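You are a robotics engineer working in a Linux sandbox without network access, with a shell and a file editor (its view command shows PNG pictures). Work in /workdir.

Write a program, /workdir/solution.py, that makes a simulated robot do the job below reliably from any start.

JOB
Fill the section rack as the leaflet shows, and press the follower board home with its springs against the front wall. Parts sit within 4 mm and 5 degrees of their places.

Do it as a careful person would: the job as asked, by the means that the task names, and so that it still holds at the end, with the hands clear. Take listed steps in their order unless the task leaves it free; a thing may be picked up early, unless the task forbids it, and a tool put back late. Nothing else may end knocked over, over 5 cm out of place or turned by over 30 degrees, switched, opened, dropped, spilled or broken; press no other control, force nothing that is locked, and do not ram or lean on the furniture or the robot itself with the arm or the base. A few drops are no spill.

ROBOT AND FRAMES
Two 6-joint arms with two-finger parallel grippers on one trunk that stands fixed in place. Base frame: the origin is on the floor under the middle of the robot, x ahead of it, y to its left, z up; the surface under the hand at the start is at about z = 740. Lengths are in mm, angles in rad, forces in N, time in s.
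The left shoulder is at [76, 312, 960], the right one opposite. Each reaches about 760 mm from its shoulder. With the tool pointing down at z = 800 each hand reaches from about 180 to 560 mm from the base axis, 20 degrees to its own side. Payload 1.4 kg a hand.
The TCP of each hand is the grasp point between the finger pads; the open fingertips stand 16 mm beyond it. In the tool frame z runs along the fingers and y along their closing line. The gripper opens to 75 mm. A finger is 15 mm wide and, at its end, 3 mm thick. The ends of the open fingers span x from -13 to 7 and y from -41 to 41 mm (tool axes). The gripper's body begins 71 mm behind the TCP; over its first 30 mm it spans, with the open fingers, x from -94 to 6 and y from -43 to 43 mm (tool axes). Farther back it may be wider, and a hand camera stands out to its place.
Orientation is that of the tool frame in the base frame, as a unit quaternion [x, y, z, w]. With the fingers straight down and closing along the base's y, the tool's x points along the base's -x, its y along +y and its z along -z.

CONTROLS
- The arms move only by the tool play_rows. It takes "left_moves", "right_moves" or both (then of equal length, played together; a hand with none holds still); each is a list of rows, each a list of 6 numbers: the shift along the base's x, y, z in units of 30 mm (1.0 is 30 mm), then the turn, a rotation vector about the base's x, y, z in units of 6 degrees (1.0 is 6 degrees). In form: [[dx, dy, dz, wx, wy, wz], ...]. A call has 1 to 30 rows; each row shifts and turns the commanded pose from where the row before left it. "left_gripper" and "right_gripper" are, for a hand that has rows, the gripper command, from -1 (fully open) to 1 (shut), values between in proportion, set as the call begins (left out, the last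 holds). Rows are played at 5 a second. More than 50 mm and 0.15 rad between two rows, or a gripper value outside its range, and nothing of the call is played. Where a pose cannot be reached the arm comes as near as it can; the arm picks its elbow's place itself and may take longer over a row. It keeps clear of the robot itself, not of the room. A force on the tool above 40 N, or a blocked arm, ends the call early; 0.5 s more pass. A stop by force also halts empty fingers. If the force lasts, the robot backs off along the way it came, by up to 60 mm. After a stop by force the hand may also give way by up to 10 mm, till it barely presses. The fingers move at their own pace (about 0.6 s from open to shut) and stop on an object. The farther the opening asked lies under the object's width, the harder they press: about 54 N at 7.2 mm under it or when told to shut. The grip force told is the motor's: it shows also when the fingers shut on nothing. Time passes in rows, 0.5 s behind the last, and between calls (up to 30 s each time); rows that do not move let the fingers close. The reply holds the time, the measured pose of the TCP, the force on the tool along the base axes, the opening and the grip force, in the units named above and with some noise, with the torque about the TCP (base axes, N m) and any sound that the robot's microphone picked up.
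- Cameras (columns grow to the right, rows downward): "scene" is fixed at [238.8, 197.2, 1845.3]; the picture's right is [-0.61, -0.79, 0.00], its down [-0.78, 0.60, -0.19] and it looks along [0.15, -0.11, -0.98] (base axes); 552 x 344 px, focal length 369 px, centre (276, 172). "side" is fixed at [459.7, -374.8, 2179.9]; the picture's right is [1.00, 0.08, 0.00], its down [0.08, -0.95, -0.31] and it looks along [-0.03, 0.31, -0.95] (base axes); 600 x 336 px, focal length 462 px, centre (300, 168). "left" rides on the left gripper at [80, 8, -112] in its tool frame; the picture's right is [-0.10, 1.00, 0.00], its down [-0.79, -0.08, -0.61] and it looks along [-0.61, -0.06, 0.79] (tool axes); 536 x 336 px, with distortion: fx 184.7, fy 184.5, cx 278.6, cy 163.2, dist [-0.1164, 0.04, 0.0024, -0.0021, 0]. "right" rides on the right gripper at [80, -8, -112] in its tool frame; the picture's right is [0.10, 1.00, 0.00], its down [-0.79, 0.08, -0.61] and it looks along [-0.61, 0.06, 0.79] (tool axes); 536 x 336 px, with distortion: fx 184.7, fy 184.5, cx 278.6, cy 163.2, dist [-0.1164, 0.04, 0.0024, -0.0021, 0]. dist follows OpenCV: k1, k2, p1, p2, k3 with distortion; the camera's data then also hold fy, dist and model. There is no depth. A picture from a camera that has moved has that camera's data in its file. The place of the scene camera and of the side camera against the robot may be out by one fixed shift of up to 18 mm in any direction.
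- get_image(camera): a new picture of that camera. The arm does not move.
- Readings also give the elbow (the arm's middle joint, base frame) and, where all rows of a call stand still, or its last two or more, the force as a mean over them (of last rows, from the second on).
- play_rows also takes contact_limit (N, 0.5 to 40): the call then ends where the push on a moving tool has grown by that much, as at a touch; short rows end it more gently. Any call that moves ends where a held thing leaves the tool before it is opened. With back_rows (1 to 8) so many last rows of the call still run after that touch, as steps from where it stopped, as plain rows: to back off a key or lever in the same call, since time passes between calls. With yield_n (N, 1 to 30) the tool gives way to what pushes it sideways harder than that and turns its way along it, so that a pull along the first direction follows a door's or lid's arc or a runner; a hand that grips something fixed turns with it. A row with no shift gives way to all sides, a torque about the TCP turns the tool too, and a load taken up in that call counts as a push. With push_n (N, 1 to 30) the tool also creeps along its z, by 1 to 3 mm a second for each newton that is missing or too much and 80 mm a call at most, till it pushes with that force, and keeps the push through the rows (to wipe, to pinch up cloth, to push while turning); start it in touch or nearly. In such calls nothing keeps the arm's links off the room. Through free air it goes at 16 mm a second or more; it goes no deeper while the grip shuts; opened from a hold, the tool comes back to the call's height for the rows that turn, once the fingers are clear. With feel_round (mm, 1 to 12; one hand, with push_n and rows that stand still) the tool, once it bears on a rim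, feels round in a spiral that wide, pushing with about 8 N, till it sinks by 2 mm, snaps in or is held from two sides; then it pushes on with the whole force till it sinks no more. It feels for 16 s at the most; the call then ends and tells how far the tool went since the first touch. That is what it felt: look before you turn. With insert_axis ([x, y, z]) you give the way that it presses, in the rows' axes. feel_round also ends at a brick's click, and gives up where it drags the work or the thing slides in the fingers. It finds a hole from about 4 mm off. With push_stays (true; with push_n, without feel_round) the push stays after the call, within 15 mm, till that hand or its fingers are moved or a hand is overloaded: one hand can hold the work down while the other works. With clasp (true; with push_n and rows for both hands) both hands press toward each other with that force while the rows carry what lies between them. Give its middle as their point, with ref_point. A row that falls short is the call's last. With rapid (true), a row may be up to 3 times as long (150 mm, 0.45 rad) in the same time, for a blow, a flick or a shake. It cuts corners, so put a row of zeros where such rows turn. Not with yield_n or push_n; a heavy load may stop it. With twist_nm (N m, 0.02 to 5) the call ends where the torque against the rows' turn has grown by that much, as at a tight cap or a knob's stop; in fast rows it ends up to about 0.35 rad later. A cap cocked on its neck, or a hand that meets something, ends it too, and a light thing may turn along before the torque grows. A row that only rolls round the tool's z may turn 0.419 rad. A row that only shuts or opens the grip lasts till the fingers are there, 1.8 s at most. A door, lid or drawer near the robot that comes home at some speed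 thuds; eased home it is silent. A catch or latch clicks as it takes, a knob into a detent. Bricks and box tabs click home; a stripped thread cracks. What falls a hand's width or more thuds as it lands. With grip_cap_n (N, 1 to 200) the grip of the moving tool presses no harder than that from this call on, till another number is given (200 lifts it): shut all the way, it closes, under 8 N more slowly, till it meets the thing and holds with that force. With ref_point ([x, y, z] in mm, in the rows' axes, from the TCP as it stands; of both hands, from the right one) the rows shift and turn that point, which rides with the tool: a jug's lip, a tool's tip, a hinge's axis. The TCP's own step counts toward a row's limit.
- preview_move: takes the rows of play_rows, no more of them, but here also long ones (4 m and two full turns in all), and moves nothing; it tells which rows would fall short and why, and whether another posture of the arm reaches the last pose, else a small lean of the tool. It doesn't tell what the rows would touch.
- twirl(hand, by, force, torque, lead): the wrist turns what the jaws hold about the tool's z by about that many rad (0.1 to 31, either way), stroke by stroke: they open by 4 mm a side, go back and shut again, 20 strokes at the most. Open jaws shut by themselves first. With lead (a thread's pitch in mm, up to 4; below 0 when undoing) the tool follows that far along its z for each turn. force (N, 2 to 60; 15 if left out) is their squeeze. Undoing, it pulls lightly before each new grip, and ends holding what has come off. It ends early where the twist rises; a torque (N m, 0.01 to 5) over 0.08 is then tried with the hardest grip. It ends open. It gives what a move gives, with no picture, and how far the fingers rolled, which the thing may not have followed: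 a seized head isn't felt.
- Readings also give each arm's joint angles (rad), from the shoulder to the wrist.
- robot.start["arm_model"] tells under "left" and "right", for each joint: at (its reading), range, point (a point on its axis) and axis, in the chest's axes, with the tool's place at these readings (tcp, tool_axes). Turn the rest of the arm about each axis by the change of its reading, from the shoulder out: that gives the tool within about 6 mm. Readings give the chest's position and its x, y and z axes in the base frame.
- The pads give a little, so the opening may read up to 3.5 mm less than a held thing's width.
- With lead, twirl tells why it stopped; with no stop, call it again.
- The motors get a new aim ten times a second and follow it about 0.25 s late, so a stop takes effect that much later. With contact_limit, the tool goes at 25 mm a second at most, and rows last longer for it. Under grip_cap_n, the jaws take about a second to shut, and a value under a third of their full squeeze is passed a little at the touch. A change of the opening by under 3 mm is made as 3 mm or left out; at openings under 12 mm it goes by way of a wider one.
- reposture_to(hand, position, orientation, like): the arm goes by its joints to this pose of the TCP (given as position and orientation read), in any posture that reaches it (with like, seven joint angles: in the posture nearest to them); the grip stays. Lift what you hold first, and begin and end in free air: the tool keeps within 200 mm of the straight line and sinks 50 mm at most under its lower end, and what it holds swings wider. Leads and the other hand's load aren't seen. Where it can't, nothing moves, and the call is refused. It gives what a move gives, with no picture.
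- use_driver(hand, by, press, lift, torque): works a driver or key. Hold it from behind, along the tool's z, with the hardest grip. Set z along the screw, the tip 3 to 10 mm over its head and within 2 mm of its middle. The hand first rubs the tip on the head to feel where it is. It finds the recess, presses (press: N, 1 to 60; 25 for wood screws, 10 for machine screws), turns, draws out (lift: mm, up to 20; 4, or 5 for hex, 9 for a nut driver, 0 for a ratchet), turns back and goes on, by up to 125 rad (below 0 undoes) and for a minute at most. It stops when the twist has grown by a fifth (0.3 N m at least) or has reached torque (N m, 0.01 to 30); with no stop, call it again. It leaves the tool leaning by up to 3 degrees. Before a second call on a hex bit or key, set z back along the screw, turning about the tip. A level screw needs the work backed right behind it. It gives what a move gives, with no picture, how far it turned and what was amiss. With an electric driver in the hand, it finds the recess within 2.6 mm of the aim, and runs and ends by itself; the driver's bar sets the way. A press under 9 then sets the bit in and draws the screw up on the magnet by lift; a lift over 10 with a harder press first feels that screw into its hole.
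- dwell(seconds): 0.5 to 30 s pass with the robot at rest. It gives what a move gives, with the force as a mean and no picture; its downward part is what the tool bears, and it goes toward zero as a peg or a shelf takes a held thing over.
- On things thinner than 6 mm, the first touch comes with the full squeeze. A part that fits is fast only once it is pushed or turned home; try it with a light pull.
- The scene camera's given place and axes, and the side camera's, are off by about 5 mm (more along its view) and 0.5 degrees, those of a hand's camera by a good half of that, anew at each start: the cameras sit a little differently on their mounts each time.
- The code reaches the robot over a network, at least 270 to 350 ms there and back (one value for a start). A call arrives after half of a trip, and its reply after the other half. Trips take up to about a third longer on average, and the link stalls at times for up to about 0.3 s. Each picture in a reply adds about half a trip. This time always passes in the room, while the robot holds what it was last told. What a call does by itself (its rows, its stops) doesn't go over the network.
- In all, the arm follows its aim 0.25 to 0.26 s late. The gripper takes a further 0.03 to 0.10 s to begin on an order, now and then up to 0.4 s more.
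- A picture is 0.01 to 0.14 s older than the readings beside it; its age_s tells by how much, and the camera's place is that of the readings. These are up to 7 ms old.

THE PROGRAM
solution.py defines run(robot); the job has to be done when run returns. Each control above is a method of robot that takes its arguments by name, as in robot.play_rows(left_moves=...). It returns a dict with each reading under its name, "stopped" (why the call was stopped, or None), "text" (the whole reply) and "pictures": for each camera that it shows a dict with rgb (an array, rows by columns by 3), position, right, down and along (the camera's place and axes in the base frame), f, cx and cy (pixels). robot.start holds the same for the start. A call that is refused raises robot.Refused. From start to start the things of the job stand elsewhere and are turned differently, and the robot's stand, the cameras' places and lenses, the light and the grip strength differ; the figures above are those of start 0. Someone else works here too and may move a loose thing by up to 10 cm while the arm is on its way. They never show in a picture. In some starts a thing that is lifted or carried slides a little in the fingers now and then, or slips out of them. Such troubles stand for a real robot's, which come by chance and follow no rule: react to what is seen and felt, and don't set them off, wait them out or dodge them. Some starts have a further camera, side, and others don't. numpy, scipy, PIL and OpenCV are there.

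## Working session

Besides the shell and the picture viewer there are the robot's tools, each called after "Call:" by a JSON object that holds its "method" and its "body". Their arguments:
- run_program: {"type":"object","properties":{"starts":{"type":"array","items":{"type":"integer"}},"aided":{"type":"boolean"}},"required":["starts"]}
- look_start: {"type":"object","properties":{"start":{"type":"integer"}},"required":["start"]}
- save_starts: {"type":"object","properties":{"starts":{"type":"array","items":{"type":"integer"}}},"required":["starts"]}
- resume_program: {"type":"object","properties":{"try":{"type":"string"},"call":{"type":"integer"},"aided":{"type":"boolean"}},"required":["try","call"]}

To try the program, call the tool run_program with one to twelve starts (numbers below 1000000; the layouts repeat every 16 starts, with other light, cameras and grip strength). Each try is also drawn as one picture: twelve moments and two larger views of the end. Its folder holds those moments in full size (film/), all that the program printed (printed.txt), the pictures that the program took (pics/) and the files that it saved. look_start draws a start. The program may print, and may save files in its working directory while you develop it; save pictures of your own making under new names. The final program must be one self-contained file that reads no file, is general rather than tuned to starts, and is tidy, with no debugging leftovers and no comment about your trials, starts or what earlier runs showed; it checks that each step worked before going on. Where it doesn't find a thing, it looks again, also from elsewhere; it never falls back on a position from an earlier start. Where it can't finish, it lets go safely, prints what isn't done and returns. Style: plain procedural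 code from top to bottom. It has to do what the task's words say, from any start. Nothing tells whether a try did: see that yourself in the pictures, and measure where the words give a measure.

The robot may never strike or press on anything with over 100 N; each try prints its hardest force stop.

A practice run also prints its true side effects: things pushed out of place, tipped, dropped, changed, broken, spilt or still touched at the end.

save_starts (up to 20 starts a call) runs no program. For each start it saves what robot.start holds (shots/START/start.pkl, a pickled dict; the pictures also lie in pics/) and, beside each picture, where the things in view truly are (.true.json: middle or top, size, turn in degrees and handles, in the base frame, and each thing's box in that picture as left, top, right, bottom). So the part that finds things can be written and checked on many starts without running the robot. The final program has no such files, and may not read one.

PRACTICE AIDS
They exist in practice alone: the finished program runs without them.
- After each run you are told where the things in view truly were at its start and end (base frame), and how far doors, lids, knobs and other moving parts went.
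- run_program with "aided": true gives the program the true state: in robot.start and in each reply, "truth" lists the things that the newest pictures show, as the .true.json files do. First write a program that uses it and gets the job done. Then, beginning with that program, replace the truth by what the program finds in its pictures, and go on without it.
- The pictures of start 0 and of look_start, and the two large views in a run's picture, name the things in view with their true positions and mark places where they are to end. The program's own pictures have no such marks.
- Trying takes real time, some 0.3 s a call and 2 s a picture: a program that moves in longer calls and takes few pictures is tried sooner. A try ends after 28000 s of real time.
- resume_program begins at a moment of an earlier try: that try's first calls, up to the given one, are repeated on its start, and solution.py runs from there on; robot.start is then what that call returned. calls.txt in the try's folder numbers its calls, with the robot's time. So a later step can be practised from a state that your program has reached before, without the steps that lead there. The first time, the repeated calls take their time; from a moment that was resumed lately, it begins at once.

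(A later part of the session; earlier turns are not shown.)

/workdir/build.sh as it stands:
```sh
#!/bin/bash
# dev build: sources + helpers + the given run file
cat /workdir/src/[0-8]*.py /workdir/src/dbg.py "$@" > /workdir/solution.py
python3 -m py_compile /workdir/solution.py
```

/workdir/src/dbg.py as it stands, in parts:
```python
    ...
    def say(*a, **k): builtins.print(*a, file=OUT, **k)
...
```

Call:
{"method": "run_program", "body": {"starts": [13,6,1,12], "aided": true}}

```text
start 13: the program ran to its end; ended at 1052 s after 469 calls; force stops 0; side effects: none; picture: runs/023_start13/film.png
truly, at the start (base frame, mm): section rack middle [431.0, 11.0, 798.0], turned -87.0 degrees; separator middle [425.0, 389.0, 792.0], turned 0.0 degrees; separator middle [425.0, 356.0, 792.0], turned 0.0 degrees; separator middle [425.0, 321.0, 792.0], turned 0.0 degrees; comb section middle [521.0, 237.0, 794.0], turned -88.0 degrees; comb section middle [506.0, -247.0, 794.0], turned -99.0 degrees; comb section middle [436.0, 223.0, 794.0], turned -97.0 degrees; comb section middle [420.0, -251.0, 794.0], turned -93.0 degrees; comb section middle [346.0, 226.0, 794.0], turned -88.0 degrees; comb section middle [334.0, -218.0, 794.0], turned -90.0 degrees; comb section middle [268.0, 237.0, 794.0], turned -89.0 degrees; comb section middle [245.0, -208.0, 794.0], turned -82.0 degrees; sprung follower board middle [425.0, -354.0, 802.0], turned -180.0 degrees
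truly, at the end (base frame, mm): section rack middle [360.0, -6.0, 798.0], turned -87.0 degrees; separator middle [320.0, -8.0, 800.0], turned -87.0 degrees; separator middle [371.0, -6.0, 800.0], turned -87.0 degrees; separator middle [423.0, -3.0, 800.0], turned -87.0 degrees; comb section middle [521.0, 237.0, 794.0], turned -88.0 degrees; comb section middle [506.0, -247.0, 794.0], turned -99.0 degrees; comb section middle [446.0, 52.0, 800.0], turned 93.0 degrees; comb section middle [451.0, -56.0, 800.0], turned 93.0 degrees; comb section middle [395.0, 51.0, 800.0], turned 93.0 degrees; comb section middle [401.0, -58.0, 800.0], turned 93.0 degrees; comb section middle [342.0, 42.0, 800.0], turned 93.0 degrees; comb section middle [350.0, -193.0, 764.0], turned -81.0 degrees; sprung follower board middle [425.0, -354.0, 802.0], turned -180.0 degrees
CRASH

start 6: the program ran to its end; ended at 326 s after 140 calls; force stops 0; side effects: sr sep2 is still touched; picture: runs/023_start6/film.png
truly, at the start (base frame, mm): section rack middle [401.0, 150.0, 798.0], turned -86.0 degrees; separator middle [425.0, 539.0, 792.0], turned 0.0 degrees; separator middle [425.0, 506.0, 792.0], turned 0.0 degrees; separator middle [425.0, 471.0, 792.0], turned 0.0 degrees; comb section middle [543.0, 362.0, 794.0], turned -117.0 degrees; comb section middle [551.0, -55.0, 794.0], turned 156.0 degrees; comb section middle [426.0, 354.0, 794.0], turned -92.0 degrees; comb section middle [433.0, -85.0, 794.0], turned -86.0 degrees; comb section middle [343.0, 356.0, 794.0], turned -84.0 degrees; comb section middle [340.0, -98.0, 794.0], turned -83.0 degrees; comb section middle [250.0, 402.0, 794.0], turned -91.0 degrees; comb section middle [246.0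, -93.0, 794.0], turned -95.0 degrees; sprung follower board middle [425.0, -204.0, 802.0], turned -180.0 degrees
truly, at the end (base frame, mm): section rack middle [401.0, 150.0, 798.0], turned -86.0 degrees; separator middle [425.0, 539.0, 792.0], turned 0.0 degrees; separator middle [425.0, 506.0, 792.0], turned 0.0 degrees; separator middle [468.0, 173.0, 907.0], turned -86.0 degrees; comb section middle [543.0, 362.0, 794.0], turned -117.0 degrees; comb section middle [551.0, -55.0, 794.0], turned 156.0 degrees; comb section middle [426.0, 354.0, 794.0], turned -92.0 degrees; comb section middle [433.0, -85.0, 794.0], turned -86.0 degrees; comb section middle [343.0, 356.0, 794.0], turned -84.0 degrees; comb section middle [340.0, -98.0, 794.0], turned -83.0 degrees; comb section middle [250.0, 402.0, 794.0], turned -91.0 degrees; comb section middle [246.0, -93.0, 794.0], turned -95.0 degrees; sprung follower board middle [425.0, -204.0, 802.0], turned -180.0 degrees; leaflet middle [752.0, 150.0, 873.0], turned -92.0 degrees
CRASH

start 1: the program ran to its end; ended at 1437 s after 642 calls; force stops 0; side effects: sr follower is still touched; picture: runs/023_start1/film.png
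truly, at the start (base frame, mm): section rack middle [486.0, 77.0, 798.0], turned -90.0 degrees; separator middle [475.0, 489.0, 792.0], turned 0.0 degrees; separator middle [475.0, 456.0, 792.0], turned 0.0 degrees; separator middle [475.0, 421.0, 792.0], turned 0.0 degrees; comb section middle [561.0, 332.0, 794.0], turned -93.0 degrees; comb section middle [580.0, -123.0, 794.0], turned -92.0 degrees; comb section middle [476.0, 335.0, 794.0], turned -82.0 degrees; comb section middle [487.0, -129.0, 794.0], turned -88.0 degrees; comb section middle [398.0, 310.0, 794.0], turned -86.0 degrees; comb section middle [402.0, -158.0, 794.0], turned -102.0 degrees; comb section middle [329.0, 268.0, 794.0], turned -91.0 degrees; comb section middle [298.0, -12.0, 794.0], turned -75.0 degrees; sprung follower board middle [475.0, -254.0, 802.0], turned -180.0 degrees
truly, at the end (base frame, mm): section rack middle [371.0, 58.0, 798.0], turned -90.0 degrees; separator middle [382.0, 59.0, 800.0], turned -90.0 degrees; separator middle [331.0, 58.0, 800.0], turned -90.0 degrees; separator middle [434.0, 58.0, 800.0], turned -90.0 degrees; comb section middle [305.0, 112.0, 800.0], turned -90.0 degrees; comb section middle [283.0, 3.0, 800.0], turned -90.0 degrees; comb section middle [408.0, 113.0, 800.0], turned 90.0 degrees; comb section middle [460.0, 4.0, 800.0], turned -90.0 degrees; comb section middle [460.0, 112.0, 800.0], turned 91.0 degrees; comb section middle [409.0, 4.0, 800.0], turned -89.0 degrees; comb section middle [356.0, 112.0, 800.0], turned 90.0 degrees; comb section middle [357.0, 4.0, 800.0], turned -90.0 degrees; sprung follower board middle [267.0, 61.0, 916.0], turned -90.0 degrees
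CRASH

start 12: the program ran to its end; ended at 214 s after 79 calls; force stops 0; side effects: sr rack is still touched; picture: runs/023_start12/film.png
truly, at the start (base frame, mm): section rack middle [495.0, -64.0, 798.0], turned -86.0 degrees; separator middle [525.0, 339.0, 792.0], turned 0.0 degrees; separator middle [525.0, 306.0, 792.0], turned 0.0 degrees; separator middle [525.0, 271.0, 792.0], turned 0.0 degrees; comb section middle [624.0, 190.0, 794.0], turned -103.0 degrees; comb section middle [639.0, -283.0, 794.0], turned -81.0 degrees; comb section middle [538.0, 138.0, 794.0], turned -77.0 degrees; comb section middle [549.0, -303.0, 794.0], turned -106.0 degrees; comb section middle [449.0, 151.0, 794.0], turned -99.0 degrees; comb section middle [447.0, -270.0, 794.0], turned -95.0 degrees; comb section middle [333.0, 171.0, 794.0], turned -74.0 degrees; comb section middle [313.0, -241.0, 794.0], turned -86.0 degrees; sprung follower board middle [525.0, -404.0, 802.0], turned -180.0 degrees
truly, at the end (base frame, mm): section rack middle [467.0, -77.0, 798.0], turned -85.0 degrees; separator middle [525.0, 339.0, 792.0], turned 0.0 degrees; separator middle [525.0, 306.0, 792.0], turned 0.0 degrees; separator middle [525.0, 271.0, 792.0], turned 0.0 degrees; comb section middle [624.0, 190.0, 794.0], turned -103.0 degrees; comb section middle [639.0, -283.0, 794.0], turned -81.0 degrees; comb section middle [538.0, 138.0, 794.0], turned -77.0 degrees; comb section middle [549.0, -303.0, 794.0], turned -106.0 degrees; comb section middle [449.0, 151.0, 794.0], turned -99.0 degrees; comb section middle [447.0, -270.0, 794.0], turned -95.0 degrees; comb section middle [333.0, 171.0, 794.0], turned -74.0 degrees; comb section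 middle [340.0, -274.0, 794.0], turned -55.0 degrees; sprung follower board middle [525.0, -404.0, 802.0], turned -180.0 degrees
CRASH
```

```bash
cd /workdir && cut -c1-230 runs/023_start1/out.txt
```

```text
stock 18 views rac(491,80,-89) sec(492,-127,92) sec(401,312,95) sec(478,338,98) sec(332,270,90) sec(408,-156,79) sec(303,-11,105) sec(584,-120,88) sec(562,336,88) fol(481,-258,-179) sep(476,426,0) sep(472,492,0) sep(478,462,0)
   l dq [ 0.1  0.7  0.2 -0.9  1.6 -0.8] sag [ 0.6 -0.1  0.1] base [ 0.  -1.7  1.8  0.  -0.  -0. ] mount [ 0.6  0.6 -4.7] [-0.2 -0.1 -0.1]
   r dq [ 0.4  1.2 -0.  -2.5  0.5  0.4] sag [ 0.6 -0.1  0.3] base [-3.8 -0.2  0.3  0.  -0.   0. ] mount [ 0.1  1.7 -0.9] [ 0.4 -0.2 -0.2]
STATE s1 t 108.4 calls 42
-- section 6 at [303. -11.] right cost 0.9 G [ -0.7   0.  114.5] [180.   5. 180.] -> [ 305. -140.] 105 t 138.1
    1 grab      82 c [  88.1 -188.7   54. ] z -0.1..0.0 rot [ 0.  -0.  14.8] T [  89. -188.   54.] tilt 0 foot 0 R 486 77 -90
      grip 37.0
    2 pick      81 c [  87.1 -188.7   79.5] z 24.9..26.1 rot [-0.5 -0.5 15.3] T [  88. -187.   80.] tilt 1 foot 25 R 486 77 -90
    3 set_down  81 c [ 217.5 -187.8  179.2] z 124.6..125.9 rot [-0.3  0.6 14.7] T [ 219. -186.  179.] tilt 1 foot 124 R 486 77 -90
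      let go c [ 220.  -191.2   54.1] z -0.9..1.1 rot [-1.4 -0.6 14.5] F [-2.1, -1.2, 4.4]
    4 set_down  83 c [ 221.2 -191.3   53.9] z -0.2..-0.1 rot [ 0.1 -0.  14.2] T [ 221. -189.   54.] tilt 0 foot 0 R 486 77 -90
-- rack 0 at [490.  80.] left cost 7.4 G [   0.  -119.5  114. ] [180.   0. 180.] -> [370.  60.] -89 t 192.1
    5 grab      80 [490.9  80.7 740. ] [-89.3   0.   -0.1] T [ 0.  0. 58.] tilt 0 foot 0 R 486 77 -90
      grip 11.9
    6 drag      80 [375.2  59.8 740. ] [-89.2  -0.   -0. ] T [ 0.  0. 58.] tilt 0 foot 0 R 371 58 -90
STATE s2 t 222.7 calls 78
-- separator 10 at [476. 426.] left cost 0.3 G [-24.3   0.   82.6] [180.  10. 180.] -> [ 0. 62.] 0 t 229.5
    7 grab      73 c [-362.7  107.    52. ] z 8.0..8.1 rot [-0.8 -0.8 89.5] T [-363.  104.   52.] tilt 1 foot 8 R 371 58 -90
      grip 1.1
    8 pick      96 c [-363.8  106.5   77. ] z 31.8..34.2 rot [-1.3 -0.3 89.7] T [-363.  105.   77.] tilt 1 foot 33 R 371 58 -90
    9 insert    80/70 c [ -1.6  62.7 183.6] z 129.6..149.9 rot [ 0.  -5.2 -0.5] T [ -2.  62. 184.] tilt 5 foot 130 R 371 58 -90
   10 line_up   80/76 c [ -3.   63.1 171.2] z 118.6..136.1 rot [ 0.5 -4.4  0.1] T [ -3.  63. 171.] tilt 4 foot 119 R 371 58 -90
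      lined     c [ -2.2  62.9 171.4] z 119.1..136.1 rot [ 0.6 -4.3  0.2] q3 66
   11 enter_sep 82/69 c [ -2.5  62.7 161.3] z 110.8..124.0 rot [-0.3 -3.4  0.2] T [ -3.  63. 161.] tilt 3 foot 110 R 371 58 -90
      lined     c [ -1.3  63.1 159.1] z 109.1..121.3 rot [-0.2 -3.1 -0. ] q3 66
   12 enter_sep 80/74 c [ -0.5  62.5 154.4] z 103.4..117.6 rot [-0.9 -3.6 -0.1] T [  0.  63. 154.] tilt 3 foot 104 R 371 58 -90
      lined     c [ -1.5  64.  172.4] z 120.5..136.5 rot [-1.1 -4.  -0.1] q3 61
   13 enter_sep 79/74 c [ -1.   63.4 156. ] z 105.7..118.7 rot [-2.6 -3.3 -0.1] T [ -1.  64. 156.] tilt 4 foot 107 R 371 58 -90
      lined     c [ -1.2  64.7 160.8] z 111.3..122.5 rot [-1.8 -2.8  0.1] q3 60
   14 enter_sep 79/75 c [ -1.   64.1 146.7] z 99.9..105.7 rot [-3.1 -1.4 -0.1] T [ -1.  65. 146.] tilt 3 foot 100 R 371 58 -90
      let go c [-0.2 63.4 60.4] z 16.4..16.5 rot [ 0.1  0.  -0.1] F [-2.1, 0.5, -0.1]
   15 insert    79/66 c [-0.1 62.6 62.2] z 18.0..18.5 rot [-0.1 -0.1 -0.2] T [ 0. 63. 60.] tilt 0 foot 16 R 371 58 -90
STATE s3 t 361.1 calls 148
-- separator 11 at [472. 492.] left cost 0.0 G [ 0.3  0.  82.5] [180.   5. 180.] -> [ 0. 11.] 0 t 368.1
   16 grab      70 c [-425.8  103.1   51.7] z 7.6..8.1 rot [-3.9 -4.  89.3] T [-431.  104.   52.] tilt 1 foot 8 R 371 58 -90
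      grip 1.1
   17 pick      93 c [-433.8  105.8   78.5] z 33.9..35.2 rot [-2.2 -2.7 89.4] T [-434.  105.   80.] tilt 3 foot 35 R 371 58 -90
   18 insert    79/70 c [  1.3   8.1 181.9] z 128.5..147.6 rot [ 0.  -4.9 -0.4] T [  2.   9. 182.] tilt 4 foot 130 R 371 58 -90
   19 line_up   80/82 c [ -2.1  11.9 171.5] z 118.5..136.9 rot [ 0.3 -4.7  0. ] T [ -2.  13. 172.] tilt 4 foot 120 R 371 58 -90
      lined     c [ -2.1  11.9 171.5] z 118.5..136.9 rot [ 0.3 -4.7  0. ] q3 73
   20 enter_sep 80/77 c [ -3.   11.  160.2] z 111.3..121.3 rot [-1.  -2.5  0. ] T [ -3.  12. 160.] tilt 3 foot 111 R 371 58 -90
      lined     c [ -0.5  12.4 159.6] z 110.1..121.3 rot [-0.8 -2.8  0. ] q3 73
   21 enter_sep 80/63 c [ -0.5  11.9 147.1] z 94.2..112.4 rot [-2.  -4.6  0. ] T [ -1.  12. 147.] tilt 3 foot 99 R 371 58 -90
      let go c [ 0.8 11.3 63.4] z 18.5..20.4 rot [ 0.1 -0.5 -0.1] F [-1.7, 0.5, 1.0]
   22 insert    78/68 c [ 0.  10.9 61.1] z 16.9..17.3 rot [-0.1  0.1 -0.3] T [-1. 11. 60.] tilt 0 foot 16 R 371 58 -90
STATE s4 t 464.1 calls 197
-- separator 12 at [478. 462.] left cost 0.0 G [ 0.   0.  82.5] [180.   0. 180.] -> [  0. -40.] 0 t 473.6
   23 grab      70 c [-398.5  105.4   51.8] z 7.7..8.0 rot [-1.3 -1.4 89.8] T [-398.  104.   52.] tilt 1 foot 8 R 371 58 -90
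      grip 1.1
   24 pick      90 c [-398.7  106.3   77.9] z 32.7..35.2 rot [-0.5 -1.4 89.8] T [-398.  105.   78.] tilt 1 foot 33 R 371 58 -90
   25 insert    78/62 c [  1.  -43.8 180.4] z 124.3..149.0 rot [-0.4 -6.3 -0.8] T [  0. -43. 179.] tilt 4 foot 128 R 371 58 -90
   26 line_up   76/64 c [ -4.3 -39.1 173.3] z 120.0..138.9 rot [ 0.6 -4.8 -0.1] T [ -3. -39. 170.] tilt 2 foot 122 R 371 58 -90
      lined     c [ -2.2 -39.6 172. ] z 118.9..137.4 rot [ 0.7 -4.7  0. ] q3 80
   27 enter_sep 76/74 c [ -1.9 -40.6 159.2] z 113.0..117.3 rot [-0.5 -1.1 -0. ] T [ -1. -40. 157.] tilt 1 foot 112 R 371 58 -90
      lined     c [ -1.3 -39.  159.9] z 109.7..122.1 rot [-1.4 -3.1 -0.1] q3 81
   28 enter_sep 75/74 c [ -2.2 -38.9 146.2] z 98.9..105.7 rot [-2.5 -1.7 -0.1] T [ -1. -39. 145.] tilt 3 foot 98 R 371 58 -90
      let go c [ -0.1 -40.1  61.1] z 17.1..17.2 rot [-0.   0.  -0.2] F [0.2, 0.6, 2.7]
   29 insert    78/69 c [ -0.1 -40.8  62.5] z 18.4..18.5 rot [-0.1 -0.  -0.2] T [  0. -40.  60.] tilt 0 foot 16 R 371 58 -90
STATE s5 t 568.2 calls 244
-- section 2 at [401. 313.] left cost 0.4 G [ -2.1   0.  114.2] [ -0. -15. 180.] -> [-54.  88.] 0 t 575.2
   30 grab      85 c [-252.1   29.7   53.9] z -0.1..0.0 rot [ 0.1 -0.   3.8] T [-252.   27.   54.] tilt 0 foot 0 R 371 58 -90
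      grip 37.0
   31 pick      87 c [-251.9   31.5   79.6] z 24.4..26.8 rot [ 0.6 -1.   3.7] T [-251.   30.   81.] tilt 1 foot 27 R 371 58 -90
   32 insert    79/61 c [-59.1  91.6 189. ] z 131.0..139.2 rot [-0.8 -4.  -0.2] T [-60.  92. 190.] tilt 4 foot 132 R 371 58 -90
   33 line_up   80/68 c [-55.4  87.4 178.9] z 121.4..128.6 rot [ 1.  -3.4 -0.1] T [-56.  87. 179.] tilt 4 foot 121 R 371 58 -90
      lined     c [-54.5  87.4 179.8] z 122.0..129.9 rot [ 1.  -3.8 -0.1] q3 75
   34 enter_rim 80/61 c [-54.9  88.  160. ] z 105.5..106.5 rot [ 0.3  0.4 -0.1] T [-55.  87. 160.] tilt 1 foot 106 R 371 58 -90
   35 enter_sec 79/63 c [-55.   87.3 141. ] z 86.3..87.7 rot [ 0.4  0.6 -0.2] T [-54.  87. 142.] tilt 1 foot 87 R 371 58 -90
      let go c [-54.   88.9  65.8] z 11.8..11.9 rot [-0.  0.  0.] F [-1.5, 0.6, -0.8]
   36 insert    78/88 c [-52.6  88.1  58.5] z 4.4..4.7 rot [ 0.  -0.2  0.3] T [-53.  88.  60.] tilt 0 foot 6 R 371 58 -90
STATE s6 t 661.7 calls 286
-- section 1 at [ 492. -126.] right cost 2.3 G [ -3.6   0.5 111.6] [-176.5   34.8 -173.9] -> [54. 88.] 180 t 675.4
   37 grab      84 c [187.2 114.9  54.3] z 0.1..0.5 rot [ 0.2 -0.1  1.2] T [187. 116.  54.] tilt 0 foot 0 R 371 58 -90
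      grip 36.7
   38 pick      90 c [186.  114.8  80.7] z 25.6..27.7 rot [-0.2  1.   2. ] T [187. 116.  81.] tilt 0 foot 27 R 371 58 -90
   39 insert    80/71 c [ 58.9  85.2 184.1] z 126.6..133.9 rot [-0.6  3.6 -0.3] T [ 59.  87. 185.] tilt 3 foot 128 R 371 58 -90
   40 line_up   84/75 c [ 55.8  87.  177.6] z 119.8..127.7 rot [0.8 3.8 0.4] T [ 56.  88. 178.] tilt 3 foot 121 R 371 58 -90
      lined     c [ 55.3  86.5 178.1] z 120.3..128.1 rot [0.6 3.9 0.1] q3 65
   41 enter_rim 84/81 c [ 54.   87.1 160.5] z 106.2..106.8 rot [0.  0.3 0.1] T [ 54.  89. 161.] tilt 0 foot 106 R 371 58 -90
   42 enter_sec 84/72 c [ 53.5  87.1 141.7] z 87.7..87.8 rot [0.  0.  0.3] T [ 53.  89. 142.] tilt 0 foot 88 R 371 58 -90
      let go c [54.  87.3 73.3] z 19.2..19.5 rot [-0.2 -0.1  0.1] F [-0.4, 0.1, -1.0]
   43 insert    80/89 c [56.6 87.8 59.3] z 4.6..5.9 rot [0.2 0.6 0.6] T [54. 89. 60.] tilt 0 foot 6 R 371 58 -90
STATE s7 t 744.9 calls 323
-- section 3 at [479. 339.] left cost 0.2 G [ -1.4   0.  114.4] [180.  10. 180.] -> [-54.  37.] 0 t 753.9
   44 grab      78 c [-277.4  106.2   53.8] z -0.3..-0.1 rot [ 0.2 -0.   7.5] T [-277.  105.   54.] tilt 0 foot 0 R 371 58 -90
      grip 37.0
   45 pick      74 c [-278.6  110.4   84.1] z 29.4..30.9 rot [ 1.1 -0.3  7.4] T [-277.  109.   85.] tilt 1 foot 31 R 371 58 -90
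   46 insert    85/64 c [-57.2  34.8 185.5] z 126.6..136.8 rot [-0.6 -5.2 -0.3] T [-57.  36. 186.] tilt 5 foot 128 R 371 58 -90
      lined     c [-54.1  36.9 178.4] z 120.5..128.6 rot [-0.5 -4.1  0.3] q3 69
   47 enter_rim 85/65 c [-55.   37.  160.5] z 106.3..106.7 rot [ 0.2 -0.1 -0.2] T [-55.  38. 161.] tilt 0 foot 107 R 371 58 -90
   48 enter_sec 85/63 c [-55.3  38.3 156.2] z 100.1..104.3 rot [ 1.  -1.8  0.7] T [-55.  39. 157.] tilt 2 foot 101 R 371 58 -90
   49 line_up   86/70 c [-53.4  35.2 178.4] z 120.1..129.0 rot [ 0.7 -4.5  0.2] T [-53.  36. 179.] tilt 4 foot 121 R 371 58 -90
      lined     c [-54.4  35.7 178.8] z 120.6..129.3 rot [ 0.8 -4.3  0.3] q3 72
   50 enter_rim 86/65 c [-53.6  37.  161.3] z 106.5..108.1 rot [ 0.1 -0.8 -0. ] T [-54.  38. 162.] tilt 0 foot 107 R 371 58 -90
   51 enter_sec 85/65 c [-54.4  35.5 142.3] z 88.0..88.7 rot [ 0.  -0.4  0.2] T [-54.  37. 143.] tilt 0 foot 89 R 371 58 -90
      let go c [-54.9  36.   61.7] z 7.5..7.9 rot [-0.2  0.1 -0.2] F [0.1, -0.4, -0.5]
   52 insert    83/79 c [-54.   36.2  59.3] z 5.0..5.6 rot [ 0.3  0.2 -0.1] T [-55.  37.  60.] tilt 0 foot 6 R 371 58 -90
STATE s8 t 858.9 calls 372
-- section 5 at [ 408. -154.] right cost 0.9 G [ -2.2   0.5 112.4] [-178.2   19.9 -174.7] -> [54. 37.] 180 t 868.2
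   53 grab      77 c [215.2  30.3  54. ] z -0.1..0.1 rot [  0.2  -0.1 -12.5] T [216.  31.  54.] tilt 0 foot 0 R 371 58 -90
      grip 36.7
   54 pick      78 c [213.4  34.7  84.4] z 29.3..31.6 rot [  0.1   1.2 -12.1] T [214.  37.  85.] tilt 1 foot 30 R 371 58 -90
   55 insert    84/71 c [ 54.8  33.3 191.2] z 133.2..141.6 rot [-0.1  4.4  0.1] T [ 55.  35. 192.] tilt 4 foot 134 R 371 58 -90
   56 line_up   84/79 c [ 54.2  34.8 178.7] z 120.4..129.4 rot [0.5 4.5 0.2] T [ 55.  37. 180.] tilt 4 foot 122 R 371 58 -90
      lined     c [ 54.2  34.8 178.7] z 120.4..129.4 rot [0.5 4.5 0.2] q3 66
   57 enter_rim 84/73 c [ 54.1  37.2 161.7] z 106.7..108.8 rot [ 0.5 -0.9 -0. ] T [ 55.  39. 162.] tilt 0 foot 108 R 371 58 -90
   58 enter_sec 84/70 c [ 54.1  35.1 142.3] z 88.1..88.4 rot [0.1 0.1 0.2] T [ 55.  37. 142.] tilt 1 foot 87 R 371 58 -90
      let go c [53.3 36.4 64.8] z 10.7..10.9 rot [0.2 0.  0.2] F [0.0, 0.2, -0.4]
   59 insert    77/85 c [52.5 37.1 58.7] z 4.3..5.1 rot [-0.  -0.4  0.1] T [54. 38. 60.] tilt 0 foot 6 R 371 58 -90
STATE s9 t 933.5 calls 406
-- section 4 at [332. 271.] left cost 0.0 G [ -0.7   0.  114.5] [180.   5. 180.] -> [-54. -15.] 0 t 942.8
   60 grab      71 c [-211.   -41.7   53.6] z -0.5..-0.3 rot [ 0.2 -0.  -0.8] T [-210.  -42.   54.] tilt 0 foot 0 R 371 58 -90
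      grip 37.0
   61 pick      75 c [-211.2  -36.8   82.9] z 28.0..29.8 rot [ 1.4  0.3 -0.8] T [-210.  -37.   83.] tilt 2 foot 29 R 371 58 -90
   62 insert    82/69 c [-52.9 -12.2 189.2] z 130.4..140.5 rot [ 0.6 -5.1 -0.4] T [-52. -12. 191.] tilt 5 foot 133 R 371 58 -90
   63 line_up   82/71 c [-54.1 -15.8 180.3] z 121.9..131.0 rot [ 0.6 -4.5 -0.2] T [-54. -15. 181.] tilt 4 foot 123 R 371 58 -90
      lined     c [-54.1 -15.8 180.3] z 121.9..131.0 rot [ 0.6 -4.5 -0.2] q3 84
   64 enter_rim 82/69 c [-53.8 -14.6 160.2] z 105.7..106.7 rot [ 0.5 -0.3 -0. ] T [-53. -14. 161.] tilt 1 foot 107 R 371 58 -90
   65 enter_sec 81/68 c [-53.8 -14.3 141.6] z 87.2..88.1 rot [-0.2 -0.4 -0.2] T [-53. -13. 143.] tilt 0 foot 89 R 371 58 -90
      let go c [-52.9 -15.9  62.4] z 8.0..8.9 rot [-0.1 -0.5 -0.3] F [-0.2, 0.0, -1.0]
   66 insert    81/76 c [-50.5 -15.4  59.1] z 4.6..5.5 rot [ 0.5  0.3 -0.2] T [-51. -15.  60.] tilt 0 foot 6 R 371 58 -90
STATE s10 t 1018.0 calls 441
-- section 6 at [ 302. -142.] right cost 0.4 G [ -2.1   0.  114.2] [180.  15. 180.] -> [ 54. -15.] 180 t 1027.5
   67 grab      85 c [201.6 -76.4  53.9] z -0.2..-0.0 rot [ 0.1 -0.1 13.9] T [202. -74.  54.] tilt 0 foot 0 R 371 58 -90
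      grip 37.0
   68 pick      87 c [199.3 -72.7  81.9] z 27.1..28.8 rot [ 0.5  0.7 13.9] T [200. -70.  82.] tilt 0 foot 28 R 371 58 -90
   69 insert    80/70 c [ 54.7 -14.  188.3] z 130.5..138.4 rot [0.5 4.  0.4] T [ 56. -12. 189.] tilt 4 foot 131 R 371 58 -90
   70 line_up   82/79 c [ 56.  -14.1 178.9] z 120.6..129.6 rot [-0.4  4.5  0.2] T [ 57. -12. 180.] tilt 4 foot 122 R 371 58 -90
      lined     c [ 54.5 -15.3 179. ] z 120.8..129.5 rot [-0.3  4.5  0.5] q3 66
   71 enter_rim 80/72 c [ 54.1 -16.5 158.4] z 104.3..104.6 rot [ 0.1  0.1 -0.2] T [ 55. -15. 159.] tilt 0 foot 105 R 371 58 -90
   72 enter_sec 80/74 c [ 54.1 -16.5 142.3] z 88.1..88.4 rot [-0.   0.1  0.4] T [ 55. -15. 143.] tilt 0 foot 89 R 371 58 -90
      let go c [ 54.  -15.1  63.6] z 9.4..9.8 rot [-0.1 -0.2 -0.1] F [0.0, 0.4, -0.5]
   73 insert    79/85 c [ 52.6 -15.3  59.3] z 5.1..5.4 rot [0.3 0.  0.1] T [ 55. -14.  60.] tilt 0 foot 6 R 371 58 -90
STATE s11 t 1110.3 calls 484
-- section 8 at [563. 338.] left cost 0.3 G [  0.    0.5 112.8] [  0.   0. 175.] -> [-54. -66.] 180 t 1120.1
   74 grab      90 c [-273.6  190.8   53.8] z -0.3..-0.1 rot [ 0.2 -0.  -3.4] T [-274.  190.   54.] tilt 0 foot 0 R 371 58 -90
      grip 37.0
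   75 pick      91 c [-274.3  192.3   81.1] z 26.6..27.5 rot [ 0.4 -0.3 -3.1] T [-274.  191.   81.] tilt 0 foot 27 R 371 58 -90
   76 insert    79/79 c [-57.8 -68.1 184.3] z 126.1..134.8 rot [-0.7 -4.3 -0.4] T [-57. -68. 185.] tilt 4 foot 127 R 371 58 -90
      lined     c [-54.2 -69.5 178.7] z 120.1..129.6 rot [-0.4 -4.8 -0.2] q3 96
   77 enter_rim 79/75 c [-54.  -68.  160.6] z 105.7..107.4 rot [ 0.4 -0.7  0. ] T [-53. -68. 161.] tilt 1 foot 107 R 371 58 -90
   78 enter_sec 80/77 c [-55.8 -65.4 144.6] z 90.4..90.7 rot [ 0.3 -0.  -0.3] T [-54. -65. 145.] tilt 0 foot 91 R 371 58 -90
      let go c [-54.5 -66.3  65.7] z 11.5..11.9 rot [-0.1 -0.2 -0. ] F [-0.3, 0.6, -0.1]
   79 insert    78/69 c [-53.4 -66.3  59.3] z 5.2..5.4 rot [ 0.1 -0.   0.1] T [-54. -66.  60.] tilt 0 foot 6 R 371 58 -90
STATE s12 t 1184.8 calls 516
-- section 7 at [ 585. -119.] right cost 2.6 G [ -9.5   0.7 110.6] [-175.4   24.6 -169. ] -> [ 54. -66.] 180 t 1193.9
   80 grab      80 c [180.6 207.6  54.1] z -0.2..0.4 rot [ 0.4 -0.1 -2.8] T [181. 209.  54.] tilt 0 foot 0 R 371 58 -90
      grip 36.7
   81 pick      87 c [180.7 206.3  71.1] z 16.6..17.7 rot [-0.1  0.5 -2.7] T [182. 207.  72.] tilt 0 foot 18 R 371 58 -90
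   82 insert    78/71 c [ 60.6 -66.8 182.9] z 125.3..132.7 rot [-0.8  3.6 -0.3] T [ 62. -66. 183.] tilt 3 foot 126 R 371 58 -90
   83 line_up   79/79 c [ 55.  -70.  181.2] z 122.8..132.1 rot [0.7 4.6 0. ] T [ 56. -69. 182.] tilt 4 foot 124 R 371 58 -90
      lined     c [ 55.  -69.8 178.5] z 120.3..129.0 rot [0.4 4.5 0.2] q3 103
   84 enter_rim 79/74 c [ 53.8 -69.3 160.2] z 105.8..106.6 rot [ 0.1  0.4 -0.2] T [ 55. -68. 161.] tilt 0 foot 106 R 371 58 -90
   85 enter_sec 79/81 c [ 53.6 -65.3 142.7] z 88.2..89.1 rot [-0.4  0.3  0.4] T [ 55. -64. 143.] tilt 1 foot 89 R 371 58 -90
      let go c [ 53.7 -65.8  64.7] z 10.6..10.7 rot [-0.   0.1 -0. ] F [-0.2, 0.2, -1.6]
   86 insert    72/49 c [ 54.5 -55.   60.1] z 4.2..8.4 rot [-4.6 -0.2  0. ] T [ 54. -14.  60.] tilt 0 foot 6 R 371 58 -90
STATE s13 t 1273.8 calls 558
-- follower 9 at [ 481. -256.] right cost 0.3 G [ 13.2  -0.  110.4] [ -0.  10. 180.] -> [  0. -98.] 0 t 1285.0
   87 grab      63 c [318.  101.6  62.6] z 8.3..8.8 rot [ 0.  -0.2 89.8] T [312. 104.  62.] tilt 0 foot 8 R 371 58 -90
      grip 9.5
   88 pick      68 c [317.8 101.   85.1] z 29.3..33.0 rot [-0.4  1.1 89.7] T [312. 104.  84.] tilt 0 foot 29 R 371 58 -90
   89 insert    68/70 c [   2.4 -102.6  186.4] z 127.9..136.9 rot [0.3 2.4 0.2] T [   2. -107.  185.] tilt 3 foot 125 R 371 58 -90
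   90 line_up   72/71 c [ -0.2 -99.4 180.1] z 120.0..132.3 rot [ 0.6  3.2 -0.2] T [  -2. -104.  179.] tilt 4 foot 118 R 371 58 -90
      lined     c [ -0.2 -99.9 180. ] z 120.0..132.1 rot [ 0.6  3.2 -0.1] q3 69
   91 enter_rim 72/69 c [ -2.5 -99.9 169.8] z 115.4..116.2 rot [ 0.5  0.2 -0.1] T [  -3. -105.  169.] tilt 1 foot 114 R 371 58 -90
   92 line_up   70/72 c [  -1.4 -100.6  180.7] z 122.7..130.8 rot [-0.6  2.1  0.3] T [  -3. -105.  180.] tilt 3 foot 120 R 371 58 -90
      lined     c [  -0.7 -100.3  179.9] z 120.9..131.1 rot [ 0.1  2.7 -0. ] q3 71
   93 enter_rim 71/72 c [  -2.9 -100.2  169.9] z 115.7..116.0 rot [ 0.4  0.1 -0.2] T [  -4. -105.  169.] tilt 1 foot 114 R 371 58 -90
   94 line_up   72/73 c [ -0.5 -99.4 180.4] z 121.0..132.1 rot [ 0.6  2.9 -0. ] T [  -2. -104.  179.] tilt 4 foot 119 R 371 58 -90
      lined     c [  -1.7 -101.5  180.6] z 121.0..132.3 rot [ 0.5  3.  -0. ] q3 75
   95 enter_rim 67/69 c [  -3.4 -101.5  169.5] z 115.3..115.7 rot [ 0.3  0.1 -0.2] T [  -4. -106.  169.] tilt 1 foot 114 R 371 58 -90
   96 line_up   72/71 c [ -1.6 -98.2 178.9] z 119.0..130.9 rot [ 0.5  3.1 -0.2] T [  -2. -103.  178.] tilt 3 foot 118 R 371 58 -90
      lined     c [ -0.9 -99.2 179.3] z 119.5..131.2 rot [ 0.3  3.1 -0.1] q3 77
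   97 enter_rim 69/70 c [  -2.5 -100.5  169.7] z 114.8..116.5 rot [ 0.4  0.4 -0.1] T [  -2. -105.  169.] tilt 1 foot 114 R 371 58 -90
   98 line_up   68/72 c [  -0.4 -102.1  180.2] z 122.0..130.5 rot [0.7 2.2 0.1] T [  -1. -107.  179.] tilt 3 foot 120 R 371 58 -90
      lined     c [  -1.3 -100.7  179.5] z 119.9..131.2 rot [-0.3  3.  -0.2] q3 80
   99 enter_rim 67/69 c [  -2.1 -101.6  169.4] z 115.1..115.8 rot [ 0.3  0.2 -0.1] T [  -3. -106.  169.] tilt 1 foot 114 R 371 58 -90
  100 line_up   71/75 c [  0.1 -99.1 180.4] z 122.2..130.6 rot [0.5 2.2 0.1] T [  -2. -104.  180.] tilt 3 foot 120 R 371 58 -90
      lined     c [ -0.8 -99.  180.6] z 121.6..131.7 rot [-0.   2.7  0. ] q3 82
  101 enter_rim 70/68 c [ -3.1 -98.7 169.5] z 115.0..116.0 rot [ 0.3  0.2 -0.3] T [  -4. -103.  169.] tilt 1 foot 114 R 371 58 -90
Traceback (most recent call last):
  File "solution.py", line 1653, in _
    try: f(robot)
         ~^^^^^^^
  File "solution.py", line 1525, in run
    fill_rack(W)
    ~~~~~~~~~^^^
  File "solution.py", line 1518, in fill_rack
    insert(W, *fetch(W, kind, open_places(W, places)))
    ~~~~~~^^^^^^^^^^^^^^^^^^^^^^^^^^^^^^^^^^^^^^^^^^^^
  File "solution.py", line 1424, in insert
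    raise Trouble(f'the {kind} does not go in')
<run_path>.Trouble: the follower does not go in
```

```bash
cd /workdir && python3 -c "
import cv2,numpy as np
a=[cv2.imread('runs/023_start1/ov_%03d.jpg'%n) for n in (85,86)]
cv2.imwrite('v/a.jpg',cv2.resize(np.hstack(a),None,fx=0.8,fy=0.8,interpolation=cv2.INTER_AREA))"; grep -n "" runs/023_start1/calls.txt | sed -n 545,560p | cut -c1-200
```

```text
545:545 1249.8 s play_rows
546:546 1253.0 s play_rows
547:547 1253.4 s get_image
548:548 1254.0 s get_image
549:549 1258.5 s play_rows
550:550 1258.9 s get_image
551:551 1259.5 s get_image
552:552 1264.1 s play_rows
553:553 1266.6 s play_rows
554:554 1268.5 s play_rows
555:555 1270.6 s play_rows
556:556 1273.8 s play_rows
557:557 1274.2 s get_image
558:558 1274.8 s get_image
559:559 1283.1 s play_rows
560:560 1285.0 s play_rows
```

View /workdir/v/a.jpg

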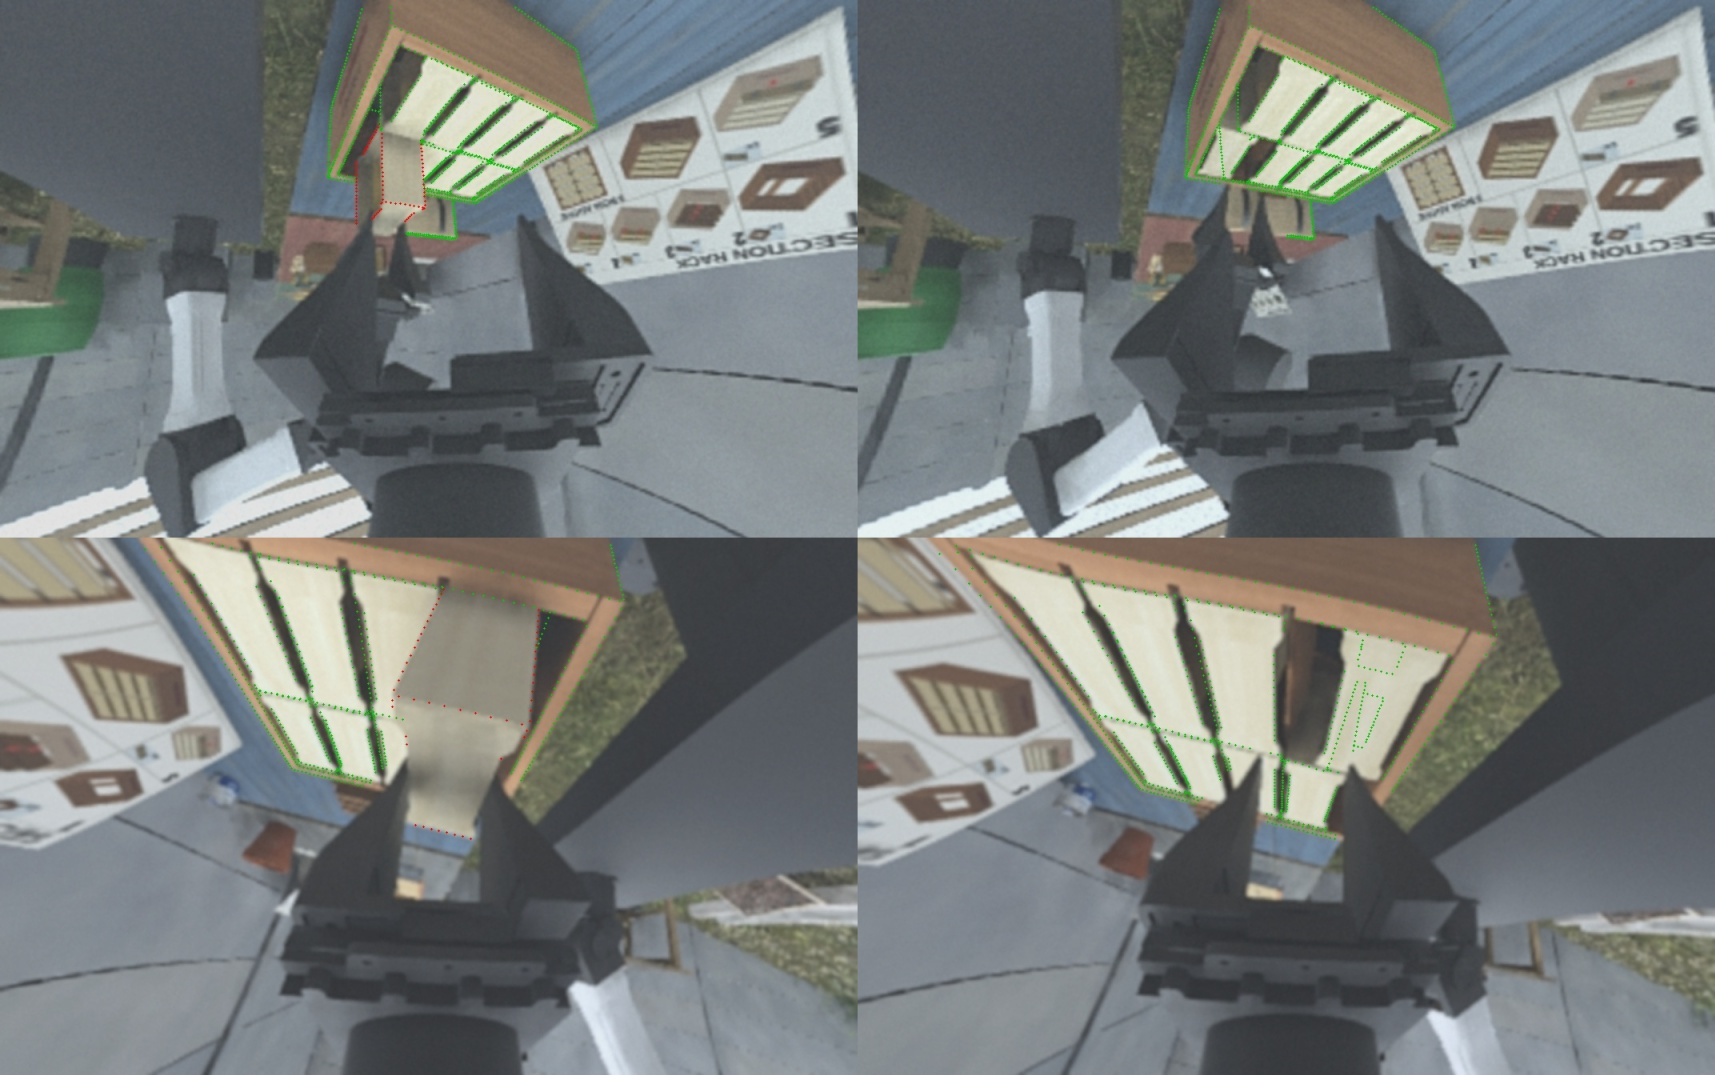

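```bash
cd /workdir && tail -n 32 runs/023_start13/out.txt | cut -c1-200; echo; tail -n 42 runs/023_start6/out.txt | cut -c1-200; echo; tail -n 26 runs/023_start12/out.txt | cut -c1-300
```

```text
   62 grab      86 c [-248.4  -78.9   53.5] z -0.6..-0.5 rot [ 0.1 -0.  -3. ] T [-247.5  -79.2   54. ] tilt 0 foot 0 R 360 -6 -87
      grip 37.0
   63 pick      85 c [-248.3  -77.7   81.5] z 26.7..28.4 rot [ 0.8  0.5 -2.8] T [-247.5  -79.2   82. ] tilt 1 foot 27 R 360 -6 -87
   64 insert    84/72 c [-56.2 -15.6 187.8] z 129.7..138.1 rot [-0.2 -4.4 -0.3] T [-55.8 -14.1 188. ] tilt 4 foot 131 R 360 -6 -87
   65 line_up   84/67 c [-55.6 -15.6 177.7] z 119.8..127.9 rot [-0.1 -4.2  0.3] T [-54.8 -14.2 178. ] tilt 4 foot 121 R 360 -6 -87
      lined     c [-54.9 -15.6 178. ] z 119.9..128.4 rot [-0.2 -4.4 -0.6] q3 76
   66 enter_rim 84/65 c [-55.6 -15.7 162. ] z 107.9..108.2 rot [ 0.1 -0.2  0.4] T [-54.8 -14.2 163. ] tilt 0 foot 108 R 360 -6 -87
   67 enter_sec 84/60 c [-56.1 -12.9 144.3] z 89.4..91.4 rot [ 2.  -0.2 -0.6] T [-54.8 -13.2 145. ] tilt 1 foot 90 R 360 -6 -87
      let go c [-52.2 -13.   68.6] z 13.7..15.6 rot [ 0.6 -0.7 -0.1] F [-1.1, -0.3, 0.2]
   68 insert    84/79 c [-49.3 -15.7  59.4] z 4.9..6.0 rot [ 0.4  0.4 -0.4] T [-48.9 -15.5  60. ] tilt 0 foot 6 R 360 -6 -87
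STATE s10 t 1017.4 calls 457
-- section 8 at [ 246. -206.] right cost 0.2 G [  1.4  -0.  114.4] [ -0.  10. 180.] -> [ 54. -15.] 0 t 1026.9
   69 grab      84 c [ 195.7 -126.8   53.7] z -0.3..-0.2 rot [ 0.  -0.1  4.6] T [ 195.7 -125.4   54. ] tilt 0 foot 0 R 360 -6 -87
      grip 36.9
   70 pick      91 c [ 196.1 -128.2   79.7] z 25.1..26.2 rot [-0.6 -0.3  4.9] T [ 196.7 -126.5   80. ] tilt 0 foot 26 R 360 -6 -87
  !! play_rows stopped in row 12 (right hand): the held thing left the tool; the commanded pose is now the measured one ["right joints allow a turn about the tool's z of: [0.175, -4.189]", 'heard: thu
TROUBLE the right arm stopped short: stopped in row 12 (right hand): the held thing left the tool; the commanded pose is now the measured one in run>fill_rack>insert>travel>follow>play
[-1]] * 3 + [goal + lead_for(W, hand, goal, np.zeros(6))]))
    ~~~~^^^^^^^^^^^^^^^^^^^^^^^^^^^^^^^^^^^^^^^^^^^^^^^^^^^^^^^^^^^^^^^^^^^^^^^^^^^^^^^^^^^^^^^^^^^^^^^^^^
  File "solution.py", line 817, in play
    need(not reply['stopped'] and 'out of reach' not in reply['text'], f"the {hand} arm stopped short: {reply['stopped']}")
    ~~~~^^^^^^^^^^^^^^^^^^^^^^^^^^^^^^^^^^^^^^^^^^^^^^^^^^^^^^^^^^^^^^^^^^^^^^^^^^^^^^^^^^^^^^^^^^^^^^^^^^^^^^^^^^^^^^^^^^^
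  File "solution.py", line 1601, in <lambda>
    globals()[name] = lambda *a, **k: f(inner, *a, **k)
                                      ~^^^^^^^^^^^^^^^^
  File "solution.py", line 1650, in _
    f(c, why)
    ~^^^^^^^^
  File "solution.py", line 21, in need
    raise Trouble(otherwise)
<run_path>.Trouble: the right arm stopped short: stopped in row 12 (right hand): the held thing left the tool; the commanded pose is now the measured one


stock 18 views rac(407,150,-86) sec(432,356,88) sec(349,358,96) sec(345,-97,97) sec(438,-84,95) sec(251,-92,85) sec(549,363,63) sec(256,404,88) sec(556,-54,157) fol(430,-209,180) sep(434,474,0) sep(42
   l dq [ 0.3  0.3  0.  -3.2  1.1  2.1] sag [ 0.7 -0.1  0.2] base [-6.9  1.4  1.2  0.  -0.  -0. ] mount [-0.2  1.  -5.4] [-0.   0.2  0.2]
   r dq [ 0.3  0.8  0.4 -1.  -0.1  2.4] sag [ 0.4 -0.   0.2] base [ 2.6 -1.9  2.6 -0.  -0.   0. ] mount [-1.2  2.   0.7] [0.3 0.  0.1]
STATE s1 t 104.8 calls 42
STATE s2 t 104.8 calls 42
-- separator 10 at [434. 474.] left cost 0.5 G [-24.    0.   82.6] [180.  15. 180.] -> [ 0. 62.] 0 t 133.4
    1 grab      61 c [-318.8   64.2   52. ] z 8.0..8.0 rot [-1.2 -1.1 86.6] T [-318.5   46.3   52. ] tilt 1 foot 8 R 401 150 -86
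      grip 1.1
    2 pick      88 c [-319.3   63.6   80.1] z 31.5..40.9 rot [ 0.9 -2.7 86.6] T [-319.3   49.4   81. ] tilt 1 foot 36 R 401 150 -86
    3 insert    83/51 c [ -2.1  61.  183. ] z 133.5..144.7 rot [-0.2 -2.8 -0.3] T [-17.8  60.4 182. ] tilt 2 foot 134 R 401 150 -86
    4 line_up   82/64 c [-10.9  59.8 173.7] z 119.0..140.9 rot [-3.6 -5.5  0.1] T [-16.7  62.3 170. ] tilt 3 foot 120 R 401 150 -86
    5 line_up   84/58 c [ -0.9  63.4 171.7] z 119.1..136.6 rot [ 0.5 -4.4 -0. ] T [ -8.4  65.7 169. ] tilt 5 foot 121 R 401 150 -86
      lined     c [ -2.   62.6 171.7] z 119.5..136.2 rot [ 0.4 -4.2  0. ] q3 73
    6 enter_sep 83/57 c [ -1.1  62.  166.1] z 114.8..129.5 rot [-0.4 -3.7  0.2] T [-10.5  64.9 163. ] tilt 4 foot 116 R 401 150 -86
      lined     c [ -1.8  63.3 172.5] z 120.3..136.9 rot [-0.3 -4.2 -0. ] q3 71
    7 enter_sep 83/54 c [ -0.6  62.4 166.6] z 115.4..130.0 rot [-1.1 -3.7 -0. ] T [-11.4  66.  163. ] tilt 4 foot 116 R 401 150 -86
      lined     c [ -1.9  63.3 171.7] z 119.7..136.0 rot [-1.4 -4.1 -0.2] q3 70
    8 enter_sep 82/54 c [ -1.1  62.4 166. ] z 115.9..128.3 rot [-2.2 -3.1 -0.1] T [-13.5  65.1 162. ] tilt 2 foot 116 R 401 150 -86
      lined     c [ -2.1  65.1 172.2] z 119.9..136.8 rot [-1.8 -4.3 -0.1] q3 69
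    9 enter_sep 84/53 c [ -0.9  64.4 166. ] z 114.9..129.3 rot [-2.5 -3.6 -0.2] T [-14.3  67.2 163. ] tilt 3 foot 116 R 401 150 -86
      lined     c [ -1.6  62.8 172.7] z 121.1..136.6 rot [-1.4 -3.9 -0.1] q3 70
   10 enter_sep 84/55 c [ -1.4  62.1 165.6] z 115.6..127.8 rot [-2.5 -3.1  0. ] T [-16.5  65.3 162. ] tilt 2 foot 116 R 401 150 -86
      lined     c [ -1.4  65.4 172.1] z 120.0..136.4 rot [-1.5 -4.1 -0. ] q3 70
   11 enter_sep 84/57 c [ -1.8  65.4 166.2] z 116.2..128.4 rot [-2.2 -3.1  0.1] T [-18.3  68.4 163. ] tilt 3 foot 116 R 401 150 -86
Traceback (most recent call last):
  File "solution.py", line 1653, in _
    try: f(robot)
         ~^^^^^^^
  File "solution.py", line 1525, in run
    fill_rack(W)
    ~~~~~~~~~^^^
  File "solution.py", line 1518, in fill_rack
    insert(W, *fetch(W, kind, open_places(W, places)))
    ~~~~~~^^^^^^^^^^^^^^^^^^^^^^^^^^^^^^^^^^^^^^^^^^^^
  File "solution.py", line 1424, in insert
    raise Trouble(f'the {kind} does not go in')
<run_path>.Trouble: the separator does not go in


    4 set_down  82 c [ 199.3 -168.    53.7] z -0.3..-0.3 rot [ 0.   0.  30.8] T [ 198.7 -169.3   54. ] tilt 0 foot 0 R 495 -64 -86
-- rack 0 at [505. -62.] right cost 7.7 G [   0.  -119.5  114. ] [ -0.   0. 180.] -> [405. -62.] -86 t 183.3
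    5 grab      55 [489.2 -73.5 740.1] [-85.2  -0.   -0. ] T [ 0.  0. 58.] tilt 0 foot 0 R 467 -77 -85
TROUBLE the right hand does not come to its goal in run>bring_rack_near>move>drag>grab>settle
      grip 30.0
   globals()[name] = lambda *a, **k: f(inner, *a, **k)
                                      ~^^^^^^^^^^^^^^^^
  File "solution.py", line 1636, in _
    try: f(W, way)
         ~^^^^^^^^
  File "solution.py", line 1239, in grab
    settle(W, hand, thing['pose'] @ grasp, 1.3)
    ~~~~~~^^^^^^^^^^^^^^^^^^^^^^^^^^^^^^^^^^^^^
  File "solution.py", line 875, in settle
    need(error_to(W, hand, goal, marks) < 5, f'the {hand} hand does not come to its goal')
    ~~~~^^^^^^^^^^^^^^^^^^^^^^^^^^^^^^^^^^^^^^^^^^^^^^^^^^^^^^^^^^^^^^^^^^^^^^^^^^^^^^^^^^
  File "solution.py", line 1601, in <lambda>
    globals()[name] = lambda *a, **k: f(inner, *a, **k)
                                      ~^^^^^^^^^^^^^^^^
  File "solution.py", line 1650, in _
    f(c, why)
    ~^^^^^^^^
  File "solution.py", line 21, in need
    raise Trouble(otherwise)
<run_path>.Trouble: the right hand does not come to its goal
```

```bash
cd /workdir && cat > ex/r2.py <<'EOF'

def run(robot):
    def tell(tag):
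        r = robot.get_image(camera='left')
        cv2.imwrite('p_%s.jpg' % tag, r['pictures']['left']['rgb'][..., ::-1])
        say(tag, r['t'], r['right_position'], r['right_gripper_width'], r['right_wrist_force'], [(t['centre'], t['tilt'], t['yaw']) for t in r['truth'] if t['name'] == 'comb section' and t['centre'][0] < 330 and t['centre'][1] < 40])
    tell('start')
    r = robot.play_rows(right_moves=[[0] * 6] * 5, right_gripper=1 - 42.8 / 37.5); tell('open')
    for k in range(9):
        robot.play_rows(right_moves=[[0, 0, 5 / 30, 0, 0, 0]]); tell('up%d' % k)
EOF
./build.sh ex/r2.py
```

```text
(no output)
```

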